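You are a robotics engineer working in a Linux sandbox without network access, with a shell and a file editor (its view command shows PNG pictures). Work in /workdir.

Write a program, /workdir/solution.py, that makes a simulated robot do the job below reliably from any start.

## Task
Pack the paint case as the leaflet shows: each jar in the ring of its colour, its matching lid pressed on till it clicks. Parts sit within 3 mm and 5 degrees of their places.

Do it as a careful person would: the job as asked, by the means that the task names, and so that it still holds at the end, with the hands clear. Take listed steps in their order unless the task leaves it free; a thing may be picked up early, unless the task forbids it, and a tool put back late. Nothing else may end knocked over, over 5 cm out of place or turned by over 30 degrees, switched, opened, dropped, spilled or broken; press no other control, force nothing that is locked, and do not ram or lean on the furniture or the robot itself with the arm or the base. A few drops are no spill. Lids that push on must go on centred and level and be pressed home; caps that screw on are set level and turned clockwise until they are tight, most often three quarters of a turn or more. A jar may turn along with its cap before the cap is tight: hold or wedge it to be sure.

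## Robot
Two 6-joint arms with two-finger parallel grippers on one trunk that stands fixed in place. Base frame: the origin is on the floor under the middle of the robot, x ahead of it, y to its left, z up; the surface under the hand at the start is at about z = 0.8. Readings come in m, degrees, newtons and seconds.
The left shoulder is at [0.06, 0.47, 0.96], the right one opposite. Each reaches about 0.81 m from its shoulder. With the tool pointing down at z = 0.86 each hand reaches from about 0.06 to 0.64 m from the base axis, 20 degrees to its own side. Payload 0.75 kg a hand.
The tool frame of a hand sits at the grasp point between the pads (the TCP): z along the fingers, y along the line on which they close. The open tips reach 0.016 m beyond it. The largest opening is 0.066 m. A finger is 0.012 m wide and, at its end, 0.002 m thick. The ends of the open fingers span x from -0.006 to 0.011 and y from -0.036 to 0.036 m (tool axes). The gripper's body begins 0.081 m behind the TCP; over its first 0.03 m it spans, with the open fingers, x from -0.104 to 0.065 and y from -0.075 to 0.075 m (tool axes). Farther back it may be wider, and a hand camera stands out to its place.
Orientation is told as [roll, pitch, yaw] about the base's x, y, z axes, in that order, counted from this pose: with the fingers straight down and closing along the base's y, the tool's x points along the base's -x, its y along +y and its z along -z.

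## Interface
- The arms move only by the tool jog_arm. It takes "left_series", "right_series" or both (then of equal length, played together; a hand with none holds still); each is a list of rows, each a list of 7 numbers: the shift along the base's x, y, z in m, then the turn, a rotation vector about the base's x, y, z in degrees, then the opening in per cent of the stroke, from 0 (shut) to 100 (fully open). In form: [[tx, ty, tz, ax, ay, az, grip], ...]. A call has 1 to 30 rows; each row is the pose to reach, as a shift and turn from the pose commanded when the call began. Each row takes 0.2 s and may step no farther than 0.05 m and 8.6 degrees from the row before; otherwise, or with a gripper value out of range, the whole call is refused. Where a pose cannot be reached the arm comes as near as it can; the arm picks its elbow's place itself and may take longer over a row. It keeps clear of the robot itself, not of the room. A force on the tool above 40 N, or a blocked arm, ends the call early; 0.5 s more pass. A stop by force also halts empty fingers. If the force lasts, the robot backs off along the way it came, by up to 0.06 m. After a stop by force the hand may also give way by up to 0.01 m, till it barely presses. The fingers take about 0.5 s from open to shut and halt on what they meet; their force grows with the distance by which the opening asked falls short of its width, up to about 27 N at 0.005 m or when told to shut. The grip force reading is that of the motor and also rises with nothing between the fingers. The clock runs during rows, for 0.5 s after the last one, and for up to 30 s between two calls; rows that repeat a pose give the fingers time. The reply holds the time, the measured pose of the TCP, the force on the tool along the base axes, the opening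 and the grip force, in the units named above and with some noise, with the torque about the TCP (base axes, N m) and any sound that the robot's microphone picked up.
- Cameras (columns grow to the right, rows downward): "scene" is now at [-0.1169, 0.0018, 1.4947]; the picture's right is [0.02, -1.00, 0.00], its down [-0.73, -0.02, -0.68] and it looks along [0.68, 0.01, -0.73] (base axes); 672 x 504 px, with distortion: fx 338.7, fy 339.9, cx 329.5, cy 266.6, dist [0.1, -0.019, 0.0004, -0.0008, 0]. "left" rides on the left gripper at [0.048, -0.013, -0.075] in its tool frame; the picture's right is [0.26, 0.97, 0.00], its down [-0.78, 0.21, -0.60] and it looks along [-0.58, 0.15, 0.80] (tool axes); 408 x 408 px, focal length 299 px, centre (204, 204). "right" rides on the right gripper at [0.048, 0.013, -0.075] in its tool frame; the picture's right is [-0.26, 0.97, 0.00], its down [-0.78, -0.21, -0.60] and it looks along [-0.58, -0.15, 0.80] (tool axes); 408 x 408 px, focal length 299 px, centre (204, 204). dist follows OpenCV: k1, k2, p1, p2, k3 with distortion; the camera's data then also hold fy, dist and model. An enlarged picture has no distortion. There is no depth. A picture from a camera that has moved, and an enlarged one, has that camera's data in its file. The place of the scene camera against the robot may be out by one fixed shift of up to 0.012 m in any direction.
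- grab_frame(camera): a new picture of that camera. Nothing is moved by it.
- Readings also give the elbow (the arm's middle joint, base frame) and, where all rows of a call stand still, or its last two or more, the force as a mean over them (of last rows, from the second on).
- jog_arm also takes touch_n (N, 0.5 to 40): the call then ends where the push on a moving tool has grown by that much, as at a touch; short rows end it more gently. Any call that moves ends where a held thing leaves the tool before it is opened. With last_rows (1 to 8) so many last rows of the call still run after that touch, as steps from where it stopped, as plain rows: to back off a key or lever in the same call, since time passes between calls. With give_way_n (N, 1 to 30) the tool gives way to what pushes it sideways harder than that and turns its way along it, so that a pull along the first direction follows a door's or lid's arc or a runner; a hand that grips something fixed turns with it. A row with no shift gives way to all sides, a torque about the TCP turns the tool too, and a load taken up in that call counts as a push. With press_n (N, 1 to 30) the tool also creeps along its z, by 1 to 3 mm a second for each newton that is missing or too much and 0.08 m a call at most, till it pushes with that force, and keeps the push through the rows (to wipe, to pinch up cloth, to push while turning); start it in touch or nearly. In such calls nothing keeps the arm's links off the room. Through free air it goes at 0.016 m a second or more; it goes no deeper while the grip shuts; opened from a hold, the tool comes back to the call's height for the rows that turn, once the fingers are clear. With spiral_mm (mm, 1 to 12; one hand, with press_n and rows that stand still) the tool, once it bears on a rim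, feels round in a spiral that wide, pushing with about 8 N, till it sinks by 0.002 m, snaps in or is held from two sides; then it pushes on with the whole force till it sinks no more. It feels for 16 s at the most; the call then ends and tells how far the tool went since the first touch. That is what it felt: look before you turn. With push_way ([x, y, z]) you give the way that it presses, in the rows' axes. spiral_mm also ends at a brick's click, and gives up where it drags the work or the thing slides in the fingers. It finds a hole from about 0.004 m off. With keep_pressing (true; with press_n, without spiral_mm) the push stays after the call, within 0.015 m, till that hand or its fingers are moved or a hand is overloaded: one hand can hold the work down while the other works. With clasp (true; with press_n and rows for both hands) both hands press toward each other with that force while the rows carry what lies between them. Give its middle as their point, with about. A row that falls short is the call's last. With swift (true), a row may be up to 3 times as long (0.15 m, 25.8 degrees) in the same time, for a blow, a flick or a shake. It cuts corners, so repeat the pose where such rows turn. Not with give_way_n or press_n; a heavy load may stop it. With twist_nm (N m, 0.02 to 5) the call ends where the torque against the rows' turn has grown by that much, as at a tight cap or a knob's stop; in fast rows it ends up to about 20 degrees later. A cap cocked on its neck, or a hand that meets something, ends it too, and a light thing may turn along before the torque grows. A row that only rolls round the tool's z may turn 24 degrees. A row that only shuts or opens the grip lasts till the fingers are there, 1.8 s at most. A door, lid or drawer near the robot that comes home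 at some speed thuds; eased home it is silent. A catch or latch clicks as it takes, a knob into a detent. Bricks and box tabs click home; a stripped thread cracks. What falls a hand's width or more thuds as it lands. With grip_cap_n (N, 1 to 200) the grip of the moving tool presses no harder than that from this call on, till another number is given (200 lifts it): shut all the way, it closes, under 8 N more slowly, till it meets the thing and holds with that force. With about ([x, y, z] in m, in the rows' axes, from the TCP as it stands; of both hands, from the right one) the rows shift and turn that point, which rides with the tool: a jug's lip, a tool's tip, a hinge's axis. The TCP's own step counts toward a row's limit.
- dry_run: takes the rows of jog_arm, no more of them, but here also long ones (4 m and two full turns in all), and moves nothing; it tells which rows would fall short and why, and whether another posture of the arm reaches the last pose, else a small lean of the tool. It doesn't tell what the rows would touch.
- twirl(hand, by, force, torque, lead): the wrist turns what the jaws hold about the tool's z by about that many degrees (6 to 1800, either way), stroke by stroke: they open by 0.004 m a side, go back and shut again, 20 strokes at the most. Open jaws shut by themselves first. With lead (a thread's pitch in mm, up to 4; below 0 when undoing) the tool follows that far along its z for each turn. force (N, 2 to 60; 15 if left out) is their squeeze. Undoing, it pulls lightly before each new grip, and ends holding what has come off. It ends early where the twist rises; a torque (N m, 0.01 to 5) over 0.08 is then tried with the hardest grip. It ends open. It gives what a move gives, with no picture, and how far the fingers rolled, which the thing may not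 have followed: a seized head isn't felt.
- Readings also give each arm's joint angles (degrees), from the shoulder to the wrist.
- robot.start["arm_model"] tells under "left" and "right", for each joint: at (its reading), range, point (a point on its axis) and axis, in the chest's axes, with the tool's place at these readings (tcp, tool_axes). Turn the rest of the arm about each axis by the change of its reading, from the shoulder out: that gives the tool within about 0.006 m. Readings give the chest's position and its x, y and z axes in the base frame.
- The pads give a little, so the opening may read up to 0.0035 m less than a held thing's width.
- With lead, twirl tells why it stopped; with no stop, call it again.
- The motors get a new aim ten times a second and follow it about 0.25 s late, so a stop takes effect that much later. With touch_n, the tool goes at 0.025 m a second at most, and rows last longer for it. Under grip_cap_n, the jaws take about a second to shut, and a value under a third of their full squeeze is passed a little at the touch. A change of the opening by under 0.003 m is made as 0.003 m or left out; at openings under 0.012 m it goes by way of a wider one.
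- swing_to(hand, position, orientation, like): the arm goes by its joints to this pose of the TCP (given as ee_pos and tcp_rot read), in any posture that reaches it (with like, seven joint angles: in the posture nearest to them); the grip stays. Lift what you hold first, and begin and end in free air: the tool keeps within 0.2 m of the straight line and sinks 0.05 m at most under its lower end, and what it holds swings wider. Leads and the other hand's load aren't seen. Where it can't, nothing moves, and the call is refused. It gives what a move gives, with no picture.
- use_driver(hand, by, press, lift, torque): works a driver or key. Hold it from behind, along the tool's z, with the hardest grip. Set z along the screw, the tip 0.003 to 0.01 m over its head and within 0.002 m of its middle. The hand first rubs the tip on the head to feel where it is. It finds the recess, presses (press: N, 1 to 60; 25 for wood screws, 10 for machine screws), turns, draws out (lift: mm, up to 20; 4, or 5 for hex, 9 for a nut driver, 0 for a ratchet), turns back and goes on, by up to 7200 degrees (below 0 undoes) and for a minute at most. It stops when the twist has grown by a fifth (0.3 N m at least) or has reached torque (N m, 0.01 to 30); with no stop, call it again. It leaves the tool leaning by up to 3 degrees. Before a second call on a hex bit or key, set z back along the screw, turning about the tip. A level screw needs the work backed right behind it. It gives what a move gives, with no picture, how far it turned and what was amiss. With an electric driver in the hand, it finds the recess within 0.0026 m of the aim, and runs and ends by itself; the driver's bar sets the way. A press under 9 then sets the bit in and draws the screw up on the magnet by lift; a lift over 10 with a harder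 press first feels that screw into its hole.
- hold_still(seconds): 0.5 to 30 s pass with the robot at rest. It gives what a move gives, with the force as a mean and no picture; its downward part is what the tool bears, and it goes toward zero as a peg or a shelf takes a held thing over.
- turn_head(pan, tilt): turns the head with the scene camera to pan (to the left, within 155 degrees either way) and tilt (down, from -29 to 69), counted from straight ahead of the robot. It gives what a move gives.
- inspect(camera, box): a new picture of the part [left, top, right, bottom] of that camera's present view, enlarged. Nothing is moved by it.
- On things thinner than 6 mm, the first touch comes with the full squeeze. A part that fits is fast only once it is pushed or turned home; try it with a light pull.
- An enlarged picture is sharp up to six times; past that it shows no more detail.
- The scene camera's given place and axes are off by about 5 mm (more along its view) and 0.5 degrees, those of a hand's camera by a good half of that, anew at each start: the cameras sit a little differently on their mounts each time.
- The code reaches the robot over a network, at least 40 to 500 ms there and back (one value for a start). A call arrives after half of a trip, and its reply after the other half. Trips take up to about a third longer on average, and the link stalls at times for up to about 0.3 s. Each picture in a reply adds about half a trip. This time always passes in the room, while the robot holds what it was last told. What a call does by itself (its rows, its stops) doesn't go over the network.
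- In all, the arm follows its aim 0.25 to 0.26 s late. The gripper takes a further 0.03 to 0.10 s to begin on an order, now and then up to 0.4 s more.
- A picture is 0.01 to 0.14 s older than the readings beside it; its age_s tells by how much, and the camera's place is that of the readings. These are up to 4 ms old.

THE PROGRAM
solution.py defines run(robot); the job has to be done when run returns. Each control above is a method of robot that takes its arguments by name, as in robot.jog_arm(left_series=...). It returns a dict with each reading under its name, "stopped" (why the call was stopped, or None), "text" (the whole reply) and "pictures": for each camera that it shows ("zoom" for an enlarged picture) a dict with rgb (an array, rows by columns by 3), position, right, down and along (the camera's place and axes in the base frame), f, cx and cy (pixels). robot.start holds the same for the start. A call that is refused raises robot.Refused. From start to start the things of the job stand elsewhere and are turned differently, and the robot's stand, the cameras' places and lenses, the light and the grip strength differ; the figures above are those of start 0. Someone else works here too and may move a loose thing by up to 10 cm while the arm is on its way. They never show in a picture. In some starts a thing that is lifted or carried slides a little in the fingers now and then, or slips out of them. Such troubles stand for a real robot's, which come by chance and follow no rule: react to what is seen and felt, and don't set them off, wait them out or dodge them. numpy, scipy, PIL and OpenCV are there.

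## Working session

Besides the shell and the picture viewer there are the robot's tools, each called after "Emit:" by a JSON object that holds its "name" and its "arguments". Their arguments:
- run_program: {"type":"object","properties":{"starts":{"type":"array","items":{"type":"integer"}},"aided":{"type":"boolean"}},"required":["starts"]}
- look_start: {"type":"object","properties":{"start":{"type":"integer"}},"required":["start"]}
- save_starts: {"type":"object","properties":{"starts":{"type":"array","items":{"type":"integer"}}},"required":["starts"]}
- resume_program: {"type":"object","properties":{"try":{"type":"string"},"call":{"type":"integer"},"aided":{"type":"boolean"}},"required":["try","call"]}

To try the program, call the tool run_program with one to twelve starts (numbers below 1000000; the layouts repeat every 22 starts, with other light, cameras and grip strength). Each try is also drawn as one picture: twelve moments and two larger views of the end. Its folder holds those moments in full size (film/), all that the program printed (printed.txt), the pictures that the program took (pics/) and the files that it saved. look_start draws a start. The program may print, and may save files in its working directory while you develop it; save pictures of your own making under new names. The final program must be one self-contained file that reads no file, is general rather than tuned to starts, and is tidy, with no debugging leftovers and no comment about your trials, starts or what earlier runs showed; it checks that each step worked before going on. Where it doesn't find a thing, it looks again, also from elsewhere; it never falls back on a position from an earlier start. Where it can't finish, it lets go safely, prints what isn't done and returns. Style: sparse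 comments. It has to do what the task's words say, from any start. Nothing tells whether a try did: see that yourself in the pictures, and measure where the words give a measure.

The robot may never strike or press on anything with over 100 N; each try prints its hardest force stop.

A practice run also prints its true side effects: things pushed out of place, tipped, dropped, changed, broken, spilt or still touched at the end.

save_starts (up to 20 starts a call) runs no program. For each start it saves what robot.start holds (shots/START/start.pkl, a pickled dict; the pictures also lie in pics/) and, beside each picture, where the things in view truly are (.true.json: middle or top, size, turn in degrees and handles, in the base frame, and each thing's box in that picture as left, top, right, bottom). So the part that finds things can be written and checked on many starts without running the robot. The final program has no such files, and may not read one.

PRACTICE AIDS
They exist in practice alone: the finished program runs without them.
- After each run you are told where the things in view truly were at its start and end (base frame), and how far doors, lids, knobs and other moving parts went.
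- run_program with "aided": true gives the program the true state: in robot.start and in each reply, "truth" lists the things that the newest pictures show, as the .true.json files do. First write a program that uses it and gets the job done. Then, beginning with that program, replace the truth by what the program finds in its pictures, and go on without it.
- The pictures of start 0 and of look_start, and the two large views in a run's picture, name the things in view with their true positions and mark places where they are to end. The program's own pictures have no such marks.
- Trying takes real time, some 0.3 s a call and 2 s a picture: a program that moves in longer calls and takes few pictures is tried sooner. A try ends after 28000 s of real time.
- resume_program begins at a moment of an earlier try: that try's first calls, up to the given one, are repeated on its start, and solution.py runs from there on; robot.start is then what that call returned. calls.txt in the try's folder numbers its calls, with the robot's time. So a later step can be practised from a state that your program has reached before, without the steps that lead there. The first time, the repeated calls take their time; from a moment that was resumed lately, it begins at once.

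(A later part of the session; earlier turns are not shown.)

```bash
cd /workdir; cat src/f_arm.py src/g_find.py src/h_plan.py
```

```text
# ---------------------------------------------------------------- arms

DOWN = np.diag([-1.0, 1.0, -1.0])
RANGES = np.array([(-175, 175), (-104, 70), (2, 178), (-175, 175), (-105, 126), (-175, 175)]) * DEG
UPPER, FORE, WRIST = np.hypot(.06, .3), .3, .1997
CROOK = np.arctan2(.06, .3)
STRETCH = .597
OPEN = .066
STIFFNESS = np.array([43, 265, 227, 22, 37, 10])
FLEX = spread(.4 * MM, .2 * DEG)


def pointing(yaw, lean=0.0):
    return rz(yaw) @ ry(-lean) @ DOWN


def chain(side, q):
    """The frames of the six joints and the tool's."""
    steps = ((rz(side * q[0]), (.06, -.47 * side, .96)), (ry(q[1]), (0, 0, 0)), (ry(q[2]), (.06, 0, .3)),
             (rz(side * q[3]), (0, 0, FORE)), (ry(q[4]), (0, 0, 0)), (rz(side * q[5]), (0, 0, 0)),
             (None, (0, 0, WRIST)))
    return list(itertools.accumulate((pose(*step) for step in steps), np.matmul))


def solve(side, T):
    """Joint angles for tool poses, elbow up and wrist bent down, and the span from shoulder to wrist."""
    R = T[..., :3, :3]
    x, y, h = np.moveaxis(T[..., :3, 3] - WRIST * R[..., 2] - (.06, -.47 * side, .96), -1, 0)
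    waist, span = np.arctan2(y, x), np.sqrt(x ** 2 + y ** 2 + h ** 2)
    reach = np.minimum(span, STRETCH + .006)
    bend = np.arccos(np.clip((reach ** 2 - UPPER ** 2 - FORE ** 2) / (2 * UPPER * FORE), -1, 1))
    upper = np.arccos(np.clip(h / reach, -1, 1)) - np.arctan2(FORE * np.sin(bend), UPPER + FORE * np.cos(bend))
    cw, sw, cp, sp = np.cos(waist), np.sin(waist), np.cos(upper + bend), np.sin(upper + bend)
    back = np.stack([cw * cp, sw * cp, -sp, -sw, cw, 0 * cw, cw * sp, sw * sp, cp], -1).reshape(R.shape)
    M = back @ R
    return np.stack([side * waist, upper - CROOK, bend + CROOK, side * np.arctan2(M[..., 1, 2], M[..., 0, 2]),
                     np.arccos(np.clip(M[..., 2, 2], -1, 1)), side * np.arctan2(M[..., 2, 1], -M[..., 2, 0])], -1), span


class Arm:
    """One arm. Joint angles are as read; poses are where the tool is believed truly to be."""

    def __init__(self, robot, name, belief):
        self.robot, self.name, self.belief = robot, name, belief
        self.side = -1 if name == 'left' else 1
        self.base = Part(belief, np.eye(4), spread(1 * MM, .1 * DEG))
        self.errors = Part(belief, np.eye(4), spread(1.5 * DEG, 1.5 * DEG))
        self.flex = Part(belief, np.eye(4), FLEX)
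        self.q, self.width, self.grip = None, OPEN, OPEN
        self.load, self.hold, self.tries, self.clicked = None, None, 0, False
        self.read(robot.start)
        mount = inv(chain(self.side, self.q)[-1]) @ camera_pose(robot.start['pictures'][name])
        self.mount = Part(belief, mount, spread(np.array([2, 2, 4]) * MM, .3 * DEG))
        self.band = np.array([.07, .75, .35, .15, .14, .05]) * DEG
        self.slack, self.aim = np.zeros(6), self.q

    def read(self, reply):
        roll, pitch, yaw = np.array(reply[self.name + '_tcp_rot']) * DEG
        self.width = reply[self.name + '_width']
        self.clicked |= any(sound in reply.get('text', '') for sound in ('snap', 'click'))
        self.note(pose(rz(yaw) @ ry(pitch) @ rx(roll) @ DOWN, reply[self.name + '_ee_pos']))

    def note(self, reading):
        q = solve(self.side, reading)[0]
        if self.q is not None:
            moved = np.linalg.norm(q - self.q) / DEG
            keep = np.exp(-moved / 40)
            self.flex.value = twist(untwist(self.flex.value) * keep)
            self.flex.fade(keep, FLEX * (1 - keep ** 2))
            self.errors.loosen(.008 * DEG * moved ** .5, .008 * DEG * moved ** .5)
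        self.q = q

    def links(self, q):
        return [self.base.value @ F for F in chain(self.side, q + untwist(self.errors.value))]

    def at(self, q):
        return self.links(q)[-1] @ self.flex.value

    @property
    def pose(self):
        return self.at(self.q)

    def frame(self):
        *joints, T = self.links(self.q)
        J = self.base.after(self.belief.origin())[1]
        axes = np.array([F[:3, 1] if i in (1, 2, 4) else F[:3, 2] * self.side for i, F in enumerate(joints)])
        J[:, self.errors.span] = np.c_[np.cross([F[:3, 3] for F in joints], axes), axes].T
        return self.flex.after((T, J))

    def solve(self, T):
        q, span = solve(self.side, inv(self.base.value) @ T @ inv(self.flex.value))
        return q - untwist(self.errors.value), span

    def line(self, A, B, step):
        n = int(np.ceil(max(gap(A, B)[0] / step, gap(A, B)[1] / (200 * step), 1)))
        return list(self.solve(np.array([between(A, B, (k + 1) / n) for k in range(n)]))[0])

    def jog(self, aims):
        """Commands joint angles, a row each; returns the reply of the last call made."""
        reply = None
        for first in range(0, len(aims), 30):
            start, rows = chain(self.side, self.aim)[-1], []
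            for q in aims[first:first + 30]:
                T = chain(self.side, q)[-1]
                rows.append(np.r_[T[:3, 3] - start[:3, 3], rotvec(T[:3, :3] @ start[:3, :3].T) / DEG,
                                  np.clip(100 * self.grip / OPEN, 0, 100)].tolist())
            reply = self.robot.jog_arm(**{self.name + '_series': rows})
            self.aim = q
            self.read(reply)
            if reply['stopped']:
                self.anchor(0 * self.slack)
                break
        return reply

    def anchor(self, slack):
        self.slack, self.aim = slack, self.q + slack

    def follow(self, path, free=True):
        """Leads the joints along a path, each ahead by its friction. In free air, a miss is put down to the aim."""
        aims, last, before = [], self.aim - self.slack, self.aim
        gain = .6 + .4 * ramp(np.linalg.norm(path[-1] - last), 0, 20 * DEG)
        for q in path:
            self.slack = np.clip(self.slack + 8 * (q - last), -self.band, self.band)
            shift, turn = gap(*(chain(self.side, a)[-1] for a in (before, q + self.slack)))
            n = int(np.ceil(max(shift / .042, turn / (7.5 * DEG), 1)))
            aims += [before + (q + self.slack - before) * (k + 1) / n for k in range(n)]
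            last, before = q, aims[-1]
        reply = self.jog(aims)
        if reply['stopped']:
            raise Trouble(f'the {self.name} arm was stopped: {reply["stopped"]}')
        if free:
            self.aim = self.aim + gain * (self.q + self.slack - self.aim)

    def straight(self, T, step=10 * MM, free=True):
        self.follow(self.line(self.at(self.aim - self.slack), T, step), free)

    def run_up(self, T, way, length):
        """A path to a pose along a way, which draws back first so that each joint arrives from a known side."""
        start = shifted(T, -way * length)
        first, q = self.solve(start)[0], self.solve(T)[0]
        sign = np.where(q - first + [0, .1 * DEG, 0, 0, 0, 0] < 0, -1, 1)
        back = first - sign * np.array([.3, .25, .3, .6, .6, .6]) * DEG
        return [back, back, first] + self.line(start, T, max(2.5 * MM, length / 6))

    def give(self, force):
        """How far the joints' aims must lead for the tool to press straight down with this force."""
        J = self.frame()[1][:, self.errors.span]
        torque = -force * (J[:3] + np.cross(J[3:].T, carry(self.pose, PINCH)).T)[2]
        return torque / STIFFNESS + np.clip(4 * torque / STIFFNESS, -self.band, self.band)

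    def squeeze(self, width):
        self.grip = np.clip(width, 0, OPEN)
        self.jog([self.aim] * 2)

    def grips(self, width):
        """Shuts the fingers on a thing of this width and tells if they have met one."""
        self.squeeze(width - 10 * MM)
        return abs(self.width + 1.2 * MM - width) <= 3 * MM

    def screens(self, own):
        """The shapes by which the arm hides things, from its own camera or from another."""
        links, T = self.links(self.q), self.pose
        bones = [pose(aligning(UP, unit(links[i + 1][:3, 3] - links[i][:3, 3])), links[i][:3, 3]) for i in (1, 2)]
        return [(finger_shape(self.width), T, -.8 * MM)] + (
            [] if own else [(HAND_SHAPE, T, -3 * MM)] + [(LINK_SHAPE, B, 0) for B in bones])


# ---------------------------------------------------------------- finding things

def find_rings(pic, eye):
    """The pose of the case that best puts its six rings on rings of their colours."""
    step = 3 * MM
    x, y = np.meshgrid(np.arange(.15, .8, step), np.arange(-.6, .6, step), indexing='ij')
    hsv = pic.colour(pic.project(carry(inv(eye), np.stack([x, y, 0 * x + TABLE + INSERT * MM], -1))))
    ring = abs(np.hypot(*np.mgrid[-10:11, -10:11]) * step - 22 * MM) < 3 * MM
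    kernel = ring / ring.sum() - ~ring / (~ring).sum()
    maps = {c: cv2.filter2D(likeness(hsv, PAINT[c]), -1, kernel) for c in RINGS}
    found = []
    for yaw in np.arange(0, 360, 2) * DEG:
        total = sum(np.roll(maps[c], -np.rint(rz(yaw)[:2, :2] @ at * MM / step).astype(int), (0, 1))
                    for c, at in RINGS.items())
        found.append((total.max(), yaw, total.argmax()))
    _, yaw, k = max(found)
    return pose(rz(yaw), (x.flat[k], y.flat[k], TABLE))


def postures(thing, yaw):
    """The ways in which a thing may rest, in groups of equal lean; the first group is for a rough search."""
    step = 8 * MM / thing.shape.radius
    if not thing.grips:
        return 2 * [[rz(yaw + a) for a in ([0] if thing.shape.round else np.arange(-3, 4) * step)]]
    turns = np.arange(0, 2 * np.pi / thing.turns, step) if thing.turns else [0]
    upright = [rz(a) for a in turns]
    if thing.kind == 'divider':
        if thing.home is None:
            return [upright, upright]
        fallen = [[rz(a) @ rx(lean * DEG) for a in np.arange(0, 2 * np.pi, step / 2)] for lean in (20, 40, 66, 90)]
        return [upright + fallen[-1][:len(fallen[-1]) // 2:2], upright] + fallen
    leans = [(20, 6, upright), (52, 8, upright[:1]), (90, 12, upright[:1])][:2 if thing.kind == 'lid' else 3]
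    fallen = [[rz(2 * np.pi * k / n) @ rx(lean * DEG) @ R for k in range(n) for R in spun] for lean, n, spun in leans]
    return [upright + sum(fallen, [])[-12::3], upright] + fallen


def resting(shape, R, xy, ground):
    """The pose of a shape turned by R, with its middle over xy and its lowest point on the ground."""
    return pose(R, np.r_[xy - (R @ shape.middle)[:2], ground - (shape.cloud @ R[2]).min()])


class Search:
    """Slides templates of a shape over a picture, in which what is accounted for counts little."""

    def __init__(self, pic, eye, shape, taken, stray, ground):
        self.pic, self.eye, self.shape, self.stray, self.ground = pic, eye, shape, stray, ground
        paints = [cv2.GaussianBlur(likeness(pic.coarse, p), (0, 0), 1) for p in shape.paints]
        self.maps = np.array(paints + pic.ridges)
        self.maps[:len(paints), taken], self.maps[len(paints):, taken] = .28, .15
        self.sight = Sight(pic, shape, eye[2, :3])

    def seeds(self, places):
        """The places around which there is enough of the shape's paint."""
        skin = self.shape.patches[self.shape.patches[:, 5] > -.5]
        paint = self.maps[np.bincount(np.searchsorted(self.shape.paints, skin[:, 6]), skin[:, 7]).argmax()]
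        paint = cv2.dilate(cv2.GaussianBlur(paint, (0, 0), 5), np.ones((51, 51), np.uint8))
        X = carry(inv(self.eye), np.c_[places, np.full(len(places), TABLE + self.shape.middle[2])])
        uv = self.pic.project(X)
        return places[self.pic.holds(uv) & (X[:, 2] > .05) & (sample(paint, uv / 2) > .3)]

    def match(self, R, xy, reach):
        """The best score of a posture within reach of a place, and its pose."""
        pic, shape = self.pic, self.shape
        T = inv(self.eye) @ resting(shape, R, xy, self.ground(xy))
        E, edge, normal = self.sight.outline(T, 90)
        skin, paint, weight = self.sight.skin(T, 70)
        if len(E) < 20 or len(skin) < 10:
            return 0.0, self.eye @ T
        outer = (E[:, 10] == OUTSIDE) * E[:, 11] * np.isin(E[:, 9], shape.paints)
        way = np.rint(np.arctan2(normal[:, 1], normal[:, 0]) * 8 / np.pi).astype(int) % 8
        layer = np.r_[np.searchsorted(shape.paints, np.r_[paint, E[:, 9] * (outer > 0)]), len(shape.paints) + way]
        weight = np.r_[weight / weight.sum(), -.5 * outer / (outer.sum() + 1e-9), 2.5 * E[:, 11] / E[:, 11].sum()]
        centre = carry(T, shape.middle)
        n = int(reach * pic.f / centre[2] / 4) + 1
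        steps = np.arange(-n, n + 1) * 2
        j, i = (np.clip(np.rint(v / 2).astype(int)[:, None] + steps, 0, size - 1)
                for v, size in zip(np.r_[skin, edge + normal * 6, edge].T, self.maps.shape[:0:-1]))
        score = np.tensordot(weight, self.maps[layer[:, None, None], i[:, :, None], j[:, None]], 1)
        row, column = np.unravel_index(score.argmax(), score.shape)
        ray = self.eye[:3, :3] @ pic.ray(pic.project(centre) + 2 * steps[[column, row]])
        way = self.eye[:3, :3] @ centre
        B = shifted(self.eye @ T, ray * way[2] / ray[2] - way)
        return float(score.max()) - 3 * self.stray(B), B

    def candidates(self, places, few, *groups):
        def best(Rs, xy, reach):
            return max((self.match(R, xy, reach) for R in Rs), key=lambda m: m[0])

        spots, rough = [], [best(few, xy, 44 * MM) for xy in self.seeds(places)]
        for _, T in sorted(rough, key=lambda m: -m[0]):
            xy = carry(T, self.shape.middle)[:2]
            if len(spots) < 5 and all(np.linalg.norm(xy - other) > 20 * MM for other in spots):
                spots.append(xy)
        spots += [xy + (dx, 0) for xy in spots[:1] for dx in (-.033, .033)]
        found = sorted((best(Rs, xy, 18 * MM) for xy in spots for Rs in groups), key=lambda m: -m[0])
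        return [T for score, T in found[:7] if score > found[0][0] - .8]


# ---------------------------------------------------------------- planning

NEVER, BLOCKED, HANDOVER, CROWDED, RELAY = 1e3, 70, 8, 6, 3
TAKE, LET_GO, PASSING = 6 * MM, 4 * MM, 28 * MM
LEANS = np.array([0] + [sign * a for a in (8, 16, 24, 32, 40, 48, 56, 70, 80, 90, 100, 112) for sign in (1, -1)]) * DEG


class Terrain:
    """The heights of what stands on the table, widened by three margins."""
    CELL, LAYER, CORNER, CELLS = 2 * MM, 15 * MM, np.array([0, -.9]), np.array([480, 900])

    def __init__(self, clouds):
        z = np.zeros(self.CELLS, np.float32)
        for X in clouds:
            np.maximum.at(z, self.cell(X), X[:, 2])
        self.tight, self.wide, self.far = (
            cv2.dilate(z, cv2.getStructuringElement(cv2.MORPH_ELLIPSE if n > 3 else cv2.MORPH_RECT, (n, n)))
            for n in (3, 9, 25))

    def cell(self, X):
        ij = ((X[..., :2] - self.CORNER) / self.CELL).astype(int)
        return tuple(np.moveaxis(np.clip(ij, 0, self.CELLS - 1), -1, 0))

    def depth(self):
        """For each layer of height, how far sideways a cell lies inside what stands there."""
        return np.array([cv2.distanceTransform((self.wide > TABLE + k * self.LAYER).astype(np.uint8), cv2.DIST_L2, 3)
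                         for k in range(8)]) * self.CELL

    def shortfall(self, X):
        """How much higher these points would have to be to clear all that stands near them."""
        return (np.maximum(self.far[self.cell(X)], TABLE + .03) - X[..., 2]).max()

    def cost(self, T, width, ground):
        """How badly the gripper crowds things at these poses."""
        P = hand_points(width)
        X = P @ T[:, :3, :3].transpose(0, 2, 1) + T[:, None, :3, 3]
        cell, z, body = self.cell(X), X[..., 2], P[:, 2] < -.065
        hard = np.where(body, self.wide[cell] + 3 * MM, self.tight[cell]) - z
        layer = np.clip((z - TABLE) / self.LAYER, 0, 7).astype(int)
        hard = np.minimum(hard, self.depth[(layer, *cell)] - 5 * MM * ~body)
        soft = np.where(body, self.far[cell] + 12 * MM, self.wide[cell] + 2 * MM) - z
        low = (ground + np.where(body, 12 * MM, 1 * MM) - z).max(1)
        return (ramp(soft.max(1), 0, 10 * MM) * 1.5 + ramp(low, -1.5 * MM, 0) * .3 + (low > 0) * NEVER
                + (hard.max(1) > 0) * (CROWDED + 1000 * hard.max(1)))


def strain(arm, T):
    """How awkward these tool poses are for an arm."""
    q, span = arm.solve(T)
    inside = ((q > RANGES[:, 0] + 5 * DEG) & (q < RANGES[:, 1] - 5 * DEG)).all(-1)
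    ok = inside & (span < STRETCH - .002) & (span > .22) & (q[..., 4] > 10 * DEG) & (abs(q[..., 3]) < 130 * DEG)
    lean = np.arccos(np.clip(-T[..., 2, 2], -1, 1))
    return (NEVER * ~ok + 1.5 * ramp(span, .545, STRETCH) ** 2 + 2 * ramp(q[..., 4], 35 * DEG, 10 * DEG) ** 2
            + .3 * (q[..., 5] / np.pi) ** 2 + (q[..., 5] / np.pi) ** 8 + .4 * (lean / (30 * DEG)) ** 2)


def backed(T, distance):
    return shifted(T, -T[..., :3, 2] * distance)


def spins(thing):
    n = thing.turns or 36
    return np.array([pose(rz(2 * np.pi * k / n)) for k in range(n)])


def levelled(thing, B):
    """A round thing's pose, turned about its axis so that its y lies level."""
    return B if thing.turns or tilt(B) < DEG else B @ pose(rz(heading(B[2])))


def ground_under(thing, B):
    """How high the wood beside a resting thing may be: one that leans does so on a board's edge."""
    lowest = carry(B, thing.shape.cloud)[:, 2].min()
    if thing.kind == 'divider':
        return min(lowest, TABLE + BOARD) - 2 * MM
    return lowest + (BOARD - MM) * (tilt(B) > 7 * DEG)


class Grasp:
    """A way to hold a thing, but for a turn about the thing's axis."""

    def __init__(self, along, height, width, penalty, lean, frame):
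        R = pointing(0, lean)
        self.tool = frame @ pose(R, np.array([along, 0, height]) * MM - R @ PINCH)
        self.width = width * MM
        self.cost = penalty + .3 * min(abs(lean) / (30 * DEG), 2) ** 2


def ease(arm, T, opening, terrain, ground):
    """The cost of bringing the gripper to each of these poses."""
    cost = np.maximum(strain(arm, T), strain(arm, raised(backed(T, 25 * MM), 20 * MM)) - .5) + 3 * T[..., 2, 1] ** 2
    ok = cost < NEVER
    if ok.any():
        cost[ok] += terrain.cost(T[ok], min(opening, OPEN), ground)
    return cost


def reluctance(thing, T):
    """The cost of turning the tool in a way that has gone wrong with this thing before."""
    return sum(1.2 * ramp((T[..., :3, :3] * S[:3, :3]).sum((-2, -1)), 2.2, 3) for S in thing.shunned[-3:])


def rate(arm, thing, B, margin, terrain):
    """The cost of each grasp, in each of its spins, of a thing that rests at B; and the tool's poses."""
    tools = levelled(thing, B) @ spins(thing) @ np.array([g.tool for g in thing.grips])[:, None]
    widths, costs = np.array([g.width for g in thing.grips]), np.zeros(tools.shape[:2])
    for width in set(widths):
        costs[widths == width] = ease(arm, tools[widths == width], width + 2 * margin, terrain, ground_under(thing, B))
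    return costs + reluctance(thing, tools), tools


def best_stop(arm, stops, terrain):
    """Of some poses with their tolls, the cheapest for the thing as it is held: its cost, number and spin."""
    thing = arm.load
    opening, total = arm.width + 2 * LET_GO, np.zeros((len(stops), len(spins(thing))))
    for k, (B, toll) in enumerate(stops):
        T = B @ spins(thing) @ inv(thing.value)
        total[k] = toll + reluctance(thing, T) + ease(arm, T, opening, terrain, ground_under(thing, B) - 1.5 * MM)
    stop, spin = np.unravel_index(total.argmin(), total.shape)
    return total.min(), stop, spins(thing)[spin]


class Route:
    """The cheapest way for a thing to the first of some stops; at the others it may be set down and taken anew."""

    def __init__(self, arms, thing, stops, terrain):
        self.arms, self.thing, self.stops, self.terrain = arms, thing, stops, terrain
        self.own = np.array([g.cost for g in thing.grips])
        rates = np.array([[rate(arm, thing, B, LET_GO, terrain)[0].min(1) for arm in arms] for B, _ in stops])
        tolls = np.array([toll for _, toll in stops])
        self.resting = np.where(np.arange(len(stops)) == 0, 0, np.inf)
        for _ in range(4):
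            self.held = (rates + self.resting[:, None, None]).min(0)
            self.resting[1:] = (tolls + (rates + self.own + self.held).min((1, 2)))[1:]
        self.by_hand = (self.own + self.held).min() + HANDOVER if thing.kind == 'divider' else np.inf
        self.held = np.minimum(self.held, self.by_hand)

    def start(self):
        """The cost of the whole way from where the thing rests, the arm that takes it and the grasp's number."""
        total = self.own + self.held + [rate(arm, self.thing, self.thing.pose, TAKE, self.terrain)[0].min(1)
                                        for arm in self.arms]
        a, g = np.unravel_index(total.argmin(), total.shape)
        return total.min(), self.arms[a], g

    def next_stop(self, arm):
        return best_stop(arm, [(B, rest) for (B, _), rest in zip(self.stops, self.resting)], self.terrain)

    def meeting(self, giver, taker):
        """A pose in the air at which the thing can change hands, and the taker's tool in the thing's frame."""
        thing, hold = self.thing, inv(self.thing.value)
        places = np.array([pose(rz(yaw * DEG) @ ry(pitch * DEG) @ rx(roll * DEG), (x, y, TABLE + .19))
                           for yaw in range(0, 360, 15) for pitch in (-15, 0, 15) for roll in (-45, -25, 0, 25, 45)
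                           for x in (.32, .4) for y in (-.05, .05)])
        giving = ease(giver, places @ hold, OPEN, self.terrain, TABLE + .1)
        places, giving = places[giving < CROWDED], giving[giving < CROWDED]
        hand, found = KDTree(carry(hold, hand_points(giver.width + 2 * TAKE))), []
        for grasp, onward in zip(thing.grips, self.own + self.held[self.arms.index(taker)]):
            for tool in spins(thing) @ grasp.tool:
                clear = hand.query(carry(tool, hand_points(PASSING)))[0].min()
                if clear > 24 * MM and grasp.width < PASSING:
                    costs = (giving + ease(taker, places @ tool, PASSING, self.terrain, TABLE + .1)
                             + reluctance(thing, places @ tool) + onward + 2 * ramp(clear, 45 * MM, 24 * MM))
                    found += [(costs[k], places[k], tool) for k in np.argsort(costs)[:1] if costs[k] < BLOCKED]
        if not found:
            raise Trouble(f'the {thing.name} cannot be handed over')
        return min(found, key=lambda f: f[0])[1:]
```

```bash
cd /workdir; cat src/i_cell.py
```

```text
# ---------------------------------------------------------------- looking and moving

def grasps(*rows):
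    return [Grasp(*row, lean, pose()) for row in rows for lean in LEANS]


def edgewise_grasps():
    """Ways to take a fallen divider across its width, with the jaws in its plane or somewhat askew."""
    rolls = [(0, 3.4, 3.6), (0, -1, 3), (16, -2.2, 3.4), (-16, -2.2, 3.4)]
    return [Grasp(along, height, 40, penalty + abs(along) / 100, lean, pose(rx((side + roll) * DEG), UP * 20 * MM))
            for side in (-90, 90) for roll, height, penalty in rolls for along in (-22, 22, 45) for lean in LEANS[:9]]


def overturned(shape, B):
    middle = pose(None, shape.middle)
    return B @ middle @ pose(rx(np.pi)) @ inv(middle)


def rest_doubt(T, shift):
    """How well the pose of a thing is known that has been seen resting, upright or not."""
    lean = (1.5 if tilt(T) < 5 * DEG else 9) * DEG
    A = adjoint(pose(T[:3, :3].T))
    return A @ spread([shift, shift, 4 * MM], [lean, lean, 5 * DEG]) @ A.T


class Cell:
    """The robot and what it knows of the table."""

    def __init__(self, robot):
        self.robot, self.belief = robot, Belief()
        self.arms = [Arm(robot, name, self.belief) for name in ('left', 'right')]
        self.head = Part(self.belief, np.eye(4), spread(8 * MM, .4 * DEG))
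        self.gains = {camera: np.ones(3) for camera in [None] + self.arms}
        self.overview, self.map, self.outset, self.things = None, None, None, {}
        self.case = self.add('case', case_shape())
        self.add('mill', mill_shape())
        self.add('rack', rack_shape())
        self.add('muller', muller_shape(), 0, grasps((0, 59, 28.4, 0), (0, 38, 22, 1.5), (0, 6.5, 45.2, 2)))
        self.add('bottle', bottle_shape(), 0, grasps((0, 76, 21.6, 0), (0, 40, 42.6, 1)))
        self.add('soap', soap_shape(), 4, grasps((0, 48, 42, 0), (0, 32, 42, .5)))
        self.add('cup', cup_shape(), 0, grasps((0, 48, 45.6, 0), (0, 32, 45, .5)))
        for name, length, *look in (('dark divider', 141, 'walnut', False), ('pale divider', 125, 'birch', True)):
            self.add(name, divider_shape(length, *look), 2,
                     grasps((37.5 - length / 2, 28, 6, 0), (-18, 28, 6, .4), (25, 28, 6, .8)) + edgewise_grasps())
        colours = sorted(RINGS, key=lambda c: c in ('white', 'black'))
        for colour in colours:
            self.add(colour + ' jar', jar_shape(colour), 0, grasps((0, 27, 36, 0), (0, 31, 36, .3), (0, 13, 36, .6)))
        for colour in colours:
            self.add(colour + ' lid', lid_shape(colour), 0, grasps((0, 6.5, 38, 0), (0, 8, 38, .2), (0, 9.5, 38, .6)))

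    def add(self, name, *details):
        self.things[name] = Thing(self.belief, name, *details)
        return self.things[name]

    def other(self, arm):
        return self.arms[arm is self.arms[0]]

    def known(self, but=None):
        return [t for t in self.things.values() if t.known and t is not but]

    def terrain(self, *but):
        standing = [t for t in self.things.values() if t.holder not in self.arms and t not in but]
        clouds = [carry(B, t.shape.cloud) for t in standing for B in ([t.pose] if t.known else t.hints[:1])]
        return Terrain(clouds + [X for t in but for X in t.bumps])

    def eye(self, pic):
        return pic.arm.mount.after(pic.arm.frame()) if pic.arm else self.head.after(self.belief.origin())

    def picture(self, shots, arm=None):
        return Picture(shots, self.gains[arm], arm)

    def balance(self, pic):
        """Sets a camera's colour balance by the case's grey insert and its white ring."""
        T = inv(self.eye(pic)[0]) @ self.case.pose
        uv, paint, _ = self.sight(pic, self.case, T).skin(T, 9999)
        if (paint == PAINT['grey']).sum() > 40:
            gains = [colour / np.median(sample(pic.rgb, uv[paint == PAINT[name]]), 0)
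                     for name, colour in NEUTRALS.items() if (paint == PAINT[name]).sum() > 8]
            self.gains[pic.arm] *= gains[0][1] * np.mean([gain / gain[1] for gain in gains], 0)

    def hand_picture(self, arm):
        arm.flex.loosen(.2 * MM, .03 * DEG)
        return self.picture([self.robot.grab_frame(camera=arm.name)['pictures'][arm.name]], arm)

    def pixel(self, X):
        """Where points lie in the scene camera's whole, distorted picture."""
        view, X = self.overview, carry(inv(self.head.value), np.atleast_2d(X))
        K = np.array([[view['f'], 0, view['cx']], [0, view.get('fy', view['f']), view['cy']], [0, 0, 1]])
        return cv2.projectPoints(X, np.zeros(3), np.zeros(3), K, np.array(view.get('dist', [0.0] * 5)))[0][:, 0]

    def zoom(self, uv):
        size = np.array(self.overview['rgb'].shape[1::-1])
        half = size / 2 * np.clip((np.ptp(uv, axis=0) / size).max(), 1 / 6, 1)
        middle = np.clip((uv.min(0) + uv.max(0)) / 2, half, size - half)
        return self.robot.inspect(camera='scene', box=np.r_[middle - half, middle + half].tolist())['pictures']['zoom']

    def scene_picture(self, point, reach):
        around = reach * np.array([[.7, 0, 0], [-.7, 0, 0], [0, 1, 0], [0, -1, 0]])
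        return self.picture([self.zoom(self.pixel(point + around))])

    def hands(self, pic):
        return [screen for arm in self.arms for screen in arm.screens(arm is pic.arm)]

    def sight(self, pic, thing, T):
        back = inv(self.eye(pic)[0])
        screens = [(shape, back @ S, slack) for shape, S, slack in self.hands(pic)]
        centre = carry(T, thing.shape.middle)
        for other in self.known(thing):
            S = back @ other.pose
            X = carry(S, other.shape.middle)
            aside = np.linalg.norm(X - centre * np.clip(X @ centre / (centre @ centre), 0, 1))
            if aside < thing.shape.radius + other.shape.radius:
                near = other is self.case or other.holder is thing or thing.holder is other.holder is self.case
                screens.append((other.shape, S, .3 * MM if near else -.7 * MM))
        return Sight(pic, thing.shape, back[:3, 2], screens)

    def observe(self, pic, *things):
        """Refines things in a picture. For each: True if it is there, False if not, None if it is out of sight."""
        verdicts = []
        for thing in things:
            if pic.arm and thing.holder is pic.arm:
                self.check_swing(pic, thing)
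            T, H, S = self.belief.relate(self.eye(pic), thing.frame())
            sight = self.sight(pic, thing, T)
            edges = sight.outline(T)[0]
            if len(edges) < 22 or edges[:, 11].sum() < 8:
                verdicts.append(None)
                continue
            d, info, share = sight.locate(T, S)
            odd = d @ np.linalg.solve(S, d) > 20
            held_down = thing.holder is self.case and (thing.fast or any(arm.load for arm in self.arms))
            if (share < .68 or odd) and not held_down:
                slip = self.slip(thing)
                slender = thing.kind == 'divider' and share < .6 and not (thing.holder and thing.holder is pic.arm)
                wide = sight.locate(T, S + slip, asides=np.array([-17, -8, 8, 17] * slender) * MM)
                if wide[2] > share + (-.03 if odd else .12) and sight.painted(T @ twist(wide[0])) > .3:
                    thing.fade(1, slip)
                    S, (d, info, share) = S + slip, wide
            familiar = (thing.checked or thing is self.case) and d @ np.linalg.solve(S, d) < 5
            least = .46 if thing.name == 'pale divider' and not thing.holder else .3  # it has the table's colour
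            there = (share > (.5 if familiar else .7)
                     or share > least and sight.painted(T @ twist(d), shaded=thing.holder in self.arms) > .28)
            if there:
                blur, depth = .12 * MM / thing.shape.radius, np.r_[inv(T)[:3, 3], 0, 0, 0]
                self.belief.learn(H, S, d, info, spread(.12 * MM, blur) + 3 * blur ** 2 * np.outer(depth, depth))
            trace(self, pic, thing, sight, T, d, S, share, there)
            verdicts.append(there)
        return verdicts

    def check_swing(self, pic, thing):
        """Notices if a held thing has swung far round between the fingers."""
        held, pinch, found = thing.value, pose(None, PINCH), []
        for angle in np.r_[0, np.arange(-100, 101, 20)] * DEG:
            thing.value = pinch @ pose(ry(angle)) @ inv(pinch) @ held
            found.append(self.judge(pic, thing, thing.pose))
            if found[0][0] > .5 * found[0][1]:
                break
        thing.value = held
        merit, most, B = max(found, key=lambda f: f[0])
        note(self, 'swing', thing, pic.arm, found)
        if merit > max(found[0][0] + .15, .4 * most):
            thing.value = inv(pic.arm.pose) @ B
            thing.fade(0, self.slip(thing) * .5 ** 2)

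    def slip(self, thing):
        """How far a thing may have been shifted unnoticed and still be recognised."""
        if thing.holder in self.arms:
            A = adjoint(inv(thing.value) @ pose(None, PINCH))
            return A @ spread(np.array([3, .5, 4]) * MM, np.array([2, 9, 2]) * DEG) @ A.T
        if thing.kind == 'divider' and thing.upright:
            return spread(4 * MM, np.array([.5, 1.5, 6]) * DEG)
        return spread(4 * MM, 6 * DEG) if thing.grips else spread([5 * MM, 5 * MM, 0], [0, 0, 1.5 * DEG])

    def taken(self, pic, but, *more):
        """At half size, the parts of a picture that show known things, and more shapes at their poses."""
        mask, back = np.zeros(pic.coarse.shape[:2], np.uint8), inv(self.eye(pic)[0])
        for shape, B in [(t.shape, t.pose) for t in self.known(but) if t.grips] + list(more):
            X = carry(back @ B, shape.cloud)
            if X[:, 2].min() > .02:
                cv2.fillConvexPoly(mask, cv2.convexHull((pic.project(X) / 2).astype(np.int32)), 1)
        return mask > 0

    def barren(self, thing):
        """At half size, the parts of the map where a thing that has been moved cannot be: nothing has changed there."""
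        if thing.home is None:
            return np.zeros(self.map.coarse.shape[:2], bool)
        return self.map.unchanged(*self.outset) & ~self.taken(self.map, thing, (thing.shape, thing.home))

    def search(self, pic, thing):
        """Looks for a thing all over a picture. What a hand's camera finds is checked in the view from above."""
        case, stray = self.case.pose, self.straying(thing)
        near, far = (-.14, .15) if thing.last is None else (-.21, .22)
        u, v = np.mgrid[-.63:.64:.07, near:far if thing.grips else .3:.07].reshape(2, -1)
        taken = self.taken(pic, thing) | (False if pic.arm else self.barren(thing))
        search = Search(pic, self.eye(pic)[0], thing.shape, taken, stray, self.ground)
        poses = search.candidates(carry(case, np.c_[u, v, 0 * u])[:, :2], *postures(thing, heading(case[:, 0])))
        found, poses = [], poses + thing.hints
        poses += [overturned(thing.shape, B) for B in poses if tilt(B) > 55 * DEG]
        for B in poses:
            merit, _, B = self.judge(pic, thing, B)
            if pic.arm and merit > .2:
                second, weight, _ = self.judge(self.map, thing, B)
                merit = (merit + second) / (1 + weight)
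            found.append((merit - .03 * tilt(B) ** .5 - .3 * self.clashes(thing, B) - stray(B), B))
        found.sort(key=lambda f: -f[0])
        trace_search(self, thing, found, pic)
        if not pic.arm:
            thing.hints = [B for merit, B in found[:4] if merit > .2]
        for merit, B in found[:1]:
            if merit > (.42 if thing.grips else .25):
                thing.put(B, rest_doubt(B, 3 * MM), self.case if self.in_case(B[:2, 3]) else None)
                if not self.observe(pic, thing)[0]:
                    thing.holder, thing.known = None, False
                elif pic.arm:
                    self.observe(self.map, thing)
                thing.checked = bool(pic.arm)
        return thing.known

    def judge(self, pic, thing, B):
        """The merit of a pose for a thing in a picture, the most that its view allows, and that pose refined."""
        eye, shape = self.eye(pic)[0], thing.shape
        T = inv(eye) @ B
        sight = self.sight(pic, thing, T)
        if len(sight.outline(T)[0]) < 22:
            return 0, 0, B
        held = thing.holder in self.arms
        d, _, share = sight.locate(T, self.slip(thing) if held else rest_doubt(B, (3 if pic.arm else 2) * MM), np.inf)
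        T = T @ twist(d)
        shown = len(sight.outline(T, 9999)[0]) / max(len(Sight(pic, shape, UP).outline(T, 9999)[0]), 1)
        most = pic.holds(pic.project(carry(T, shape.cloud))).mean() ** .5 * shown ** .35
        merit = most * share * sight.painted(T, held) ** .5 * (1 - .5 * shape.round * sight.spilt(T))
        if thing.name == 'cup' and tilt(eye @ T) > 40 * DEG and not held:
            merit *= 1 - .4 * sight.reversed(T)
        return merit, most, eye @ T

    def in_case(self, xy):
        return (abs(carry(inv(self.case.pose), np.r_[xy, TABLE])[:2]) < self.case.shape.hi[:2]).all()

    def ground(self, xy):
        if not self.in_case(xy):
            return TABLE + BOARD / 2
        return TABLE + (INSERT if carry(inv(self.case.pose), np.r_[xy, TABLE])[0] < 28 * MM else FLOOR) * MM

    def straying(self, thing):
        """How unlikely a place is for a thing: it is expected where it was, or else near its like."""
        like = [t.pose[:2, 3] for t in self.known(thing) if t.kind == thing.kind and not t.holder]
        near = [thing.last] if thing.last is not None else like if thing.grips else []
        reach = .06 if thing.kind == 'divider' else .15
        barren, back = self.barren(thing).astype(np.float32), inv(self.head.value)

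        def stray(B):
            xy = B[:2, 3]
            away = min((ramp(np.linalg.norm(xy - other), reach, 3 * reach) for other in near), default=0)
            away += ramp(np.linalg.norm(xy - self.case.pose[:2, 3]), .58, .72)
            refuted = sum(np.linalg.norm(xy - other) < max(15 * MM, thing.shape.hi[0] / 2) for other in thing.refuted)
            away += ramp(sample(barren, self.map.project(carry(back @ B, thing.shape.cloud[::8])) / 2).mean(), .3, .8)
            if thing.kind == 'divider':  # seen edge-on, it is like any strip
                away += ramp(abs(unit(carry(inv(B), self.head.value[:3, 3]))[1]), .35, .1) * (tilt(B) > 15 * DEG)
            return .2 * away + .08 * min(refuted, 2) + self.in_case(xy) * (.3 if thing.home is None else .08)
        return stray

    def clashes(self, thing, B):
        X = carry(B, thing.shape.middle)
        return any((abs(carry(inv(t.pose), X) - t.shape.middle) < (t.shape.hi - t.shape.lo) / 2 - 3 * MM).all()
                   for t in self.known(thing) if t is not self.case)

    def survey(self):
        """Takes the whole table in one sharp picture, the map."""
        for arm in self.arms:
            self.park(arm)
        width = self.overview['rgb'].shape[1]
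        far, near = self.pixel([(.78, 0, TABLE + .05), (.2, 0, TABLE)])[:, 1]
        us, vs = np.linspace(18, width - 18, 5), np.linspace(far, near, 3)
        self.draw_map([self.zoom(np.array([[us[i] - 4, vs[k] - 4], [us[i + 1] + 4, vs[k + 1] + 4]]))
                       for i in range(4) for k in range(2)])

    def draw_map(self, shots):
        self.map = None  # two maps at once would take too much memory
        self.map = self.picture(shots)

    def find_case(self):
        self.case.loosen([1 * MM, 1 * MM, 0], [0, 0, .3 * DEG])
        if not (self.case.known and self.observe(self.map, self.case)[0]):
            rough = find_rings(self.map, self.eye(self.map)[0])
            self.case.put(rough, spread([8 * MM, 8 * MM, .3 * MM], [.001, .001, .03]))
            self.case.known = bool(self.observe(self.map, self.case)[0])
        return self.case.known

    def take_stock(self, anew=True):
        """Checks the known things in the map and looks for the others."""
        if anew:
            self.survey()
        if not self.find_case():
            raise Trouble('the case is not to be seen')
        for thing in self.known(self.case):
            if not thing.holder and self.observe(self.map, thing)[0] is False:
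                thing.forget()
        for thing in 2 * list(self.things.values()):
            if not thing.known:
                self.search(self.map, thing)

    def calibrate(self, pic):
        """Finds where a hand's camera sits from the open fingers in its picture."""
        arm = pic.arm
        T, H, S = self.belief.relate(self.eye(pic), arm.frame())
        sight = Sight(pic, finger_shape(arm.width), self.eye(pic)[0][2, :3])
        d, info, share = sight.locate(T, S, np.inf)
        if share > .4:
            self.belief.learn(H, S, d, info, spread(.3 * MM, .1 * DEG))

    def travel(self, arm, T):
        """Takes the hand over everything to a pose."""
        A, terrain = arm.pose, self.terrain()
        P = hand_points(max(arm.width, arm.grip))
        if arm.load:
            P = np.vstack([P, carry(arm.load.value, arm.load.shape.cloud[::3])])
        for rise in np.arange(0, .2, .015):
            z = min(A[2, 3], T[2, 3]) + rise
            A2, T2 = raised(A, max(z - A[2, 3], 0)), raised(T, max(z - T[2, 3], 0))
            qa, qb = arm.solve(A2)[0], arm.solve(T2)[0]
            n = int(np.ceil(max(gap(A2, T2)[0] / .028, abs(qb - qa).max() / (6 * DEG)))) + 2
            s = np.arange(1, n + 1) / n
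            across = [qa + (qb - qa) * k for k in s - .1 * np.sin(2 * np.pi * s)]
            X = np.array([carry(arm.at(q), P) for q in [qa] + across])
            if terrain.shortfall(X) < -14 * MM:
                break
        up = arm.line(A, A2, .02) if A2[2, 3] > A[2, 3] else []
        down = arm.line(T2, T, .015) if T2[2, 3] > T[2, 3] else []
        arm.follow(up + across + down)

    def hover(self, arm, T):
        """Takes the empty hand to a pose, or as far above it as is safe."""
        short = self.terrain().shortfall(carry(T, hand_points(arm.grip)))
        self.travel(arm, raised(T, max(short + 10 * MM, 0)))

    def view(self, arm, point, yaw):
        """A picture of a point by a hand's camera, if possible with the hand turned to yaw."""
        yaws = np.arange(-180, 180, 15) * DEG
        sight = carry(arm.mount.value, UP * .27)
        turns = [pointing(a, lean * DEG) for lean in (0, 12, 24) for a in yaws]
        T = np.array([pose(R, point - R @ sight) for R in turns])
        if not arm.load:
            arm.grip = OPEN
        self.hover(arm, T[np.argmin(strain(arm, T) + np.tile(wrap(yaws - yaw) ** 2, 3))])
        return self.hand_picture(arm)

    def roughness(self, xy, radius):
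        """How little a spot looked like bare, level wood in the last picture of the table, from 0 to 1."""
        offsets = np.mgrid[-1:1:21j, -1:1:21j].reshape(2, -1).T
        P = xy + offsets[np.hypot(*offsets.T) <= 1] * radius
        uv = self.map.project(carry(inv(self.head.value), np.c_[P, np.full(len(P), TABLE + BOARD / 2)]))
        hsv = self.map.colour(uv)
        dark, bright = np.percentile(hsv[:, 2], [3, 97])
        return max(ramp(dark / (bright + 1e-6), .82, .62), ramp(likeness(hsv, PAINT['wood']).mean(), .9, .7))

    def park(self, arm):
        home = pose(pointing(0), (.3, -.5 * arm.side, 1.12))
        if gap(arm.pose, home)[0] > .05:
            self.travel(arm, home)
```

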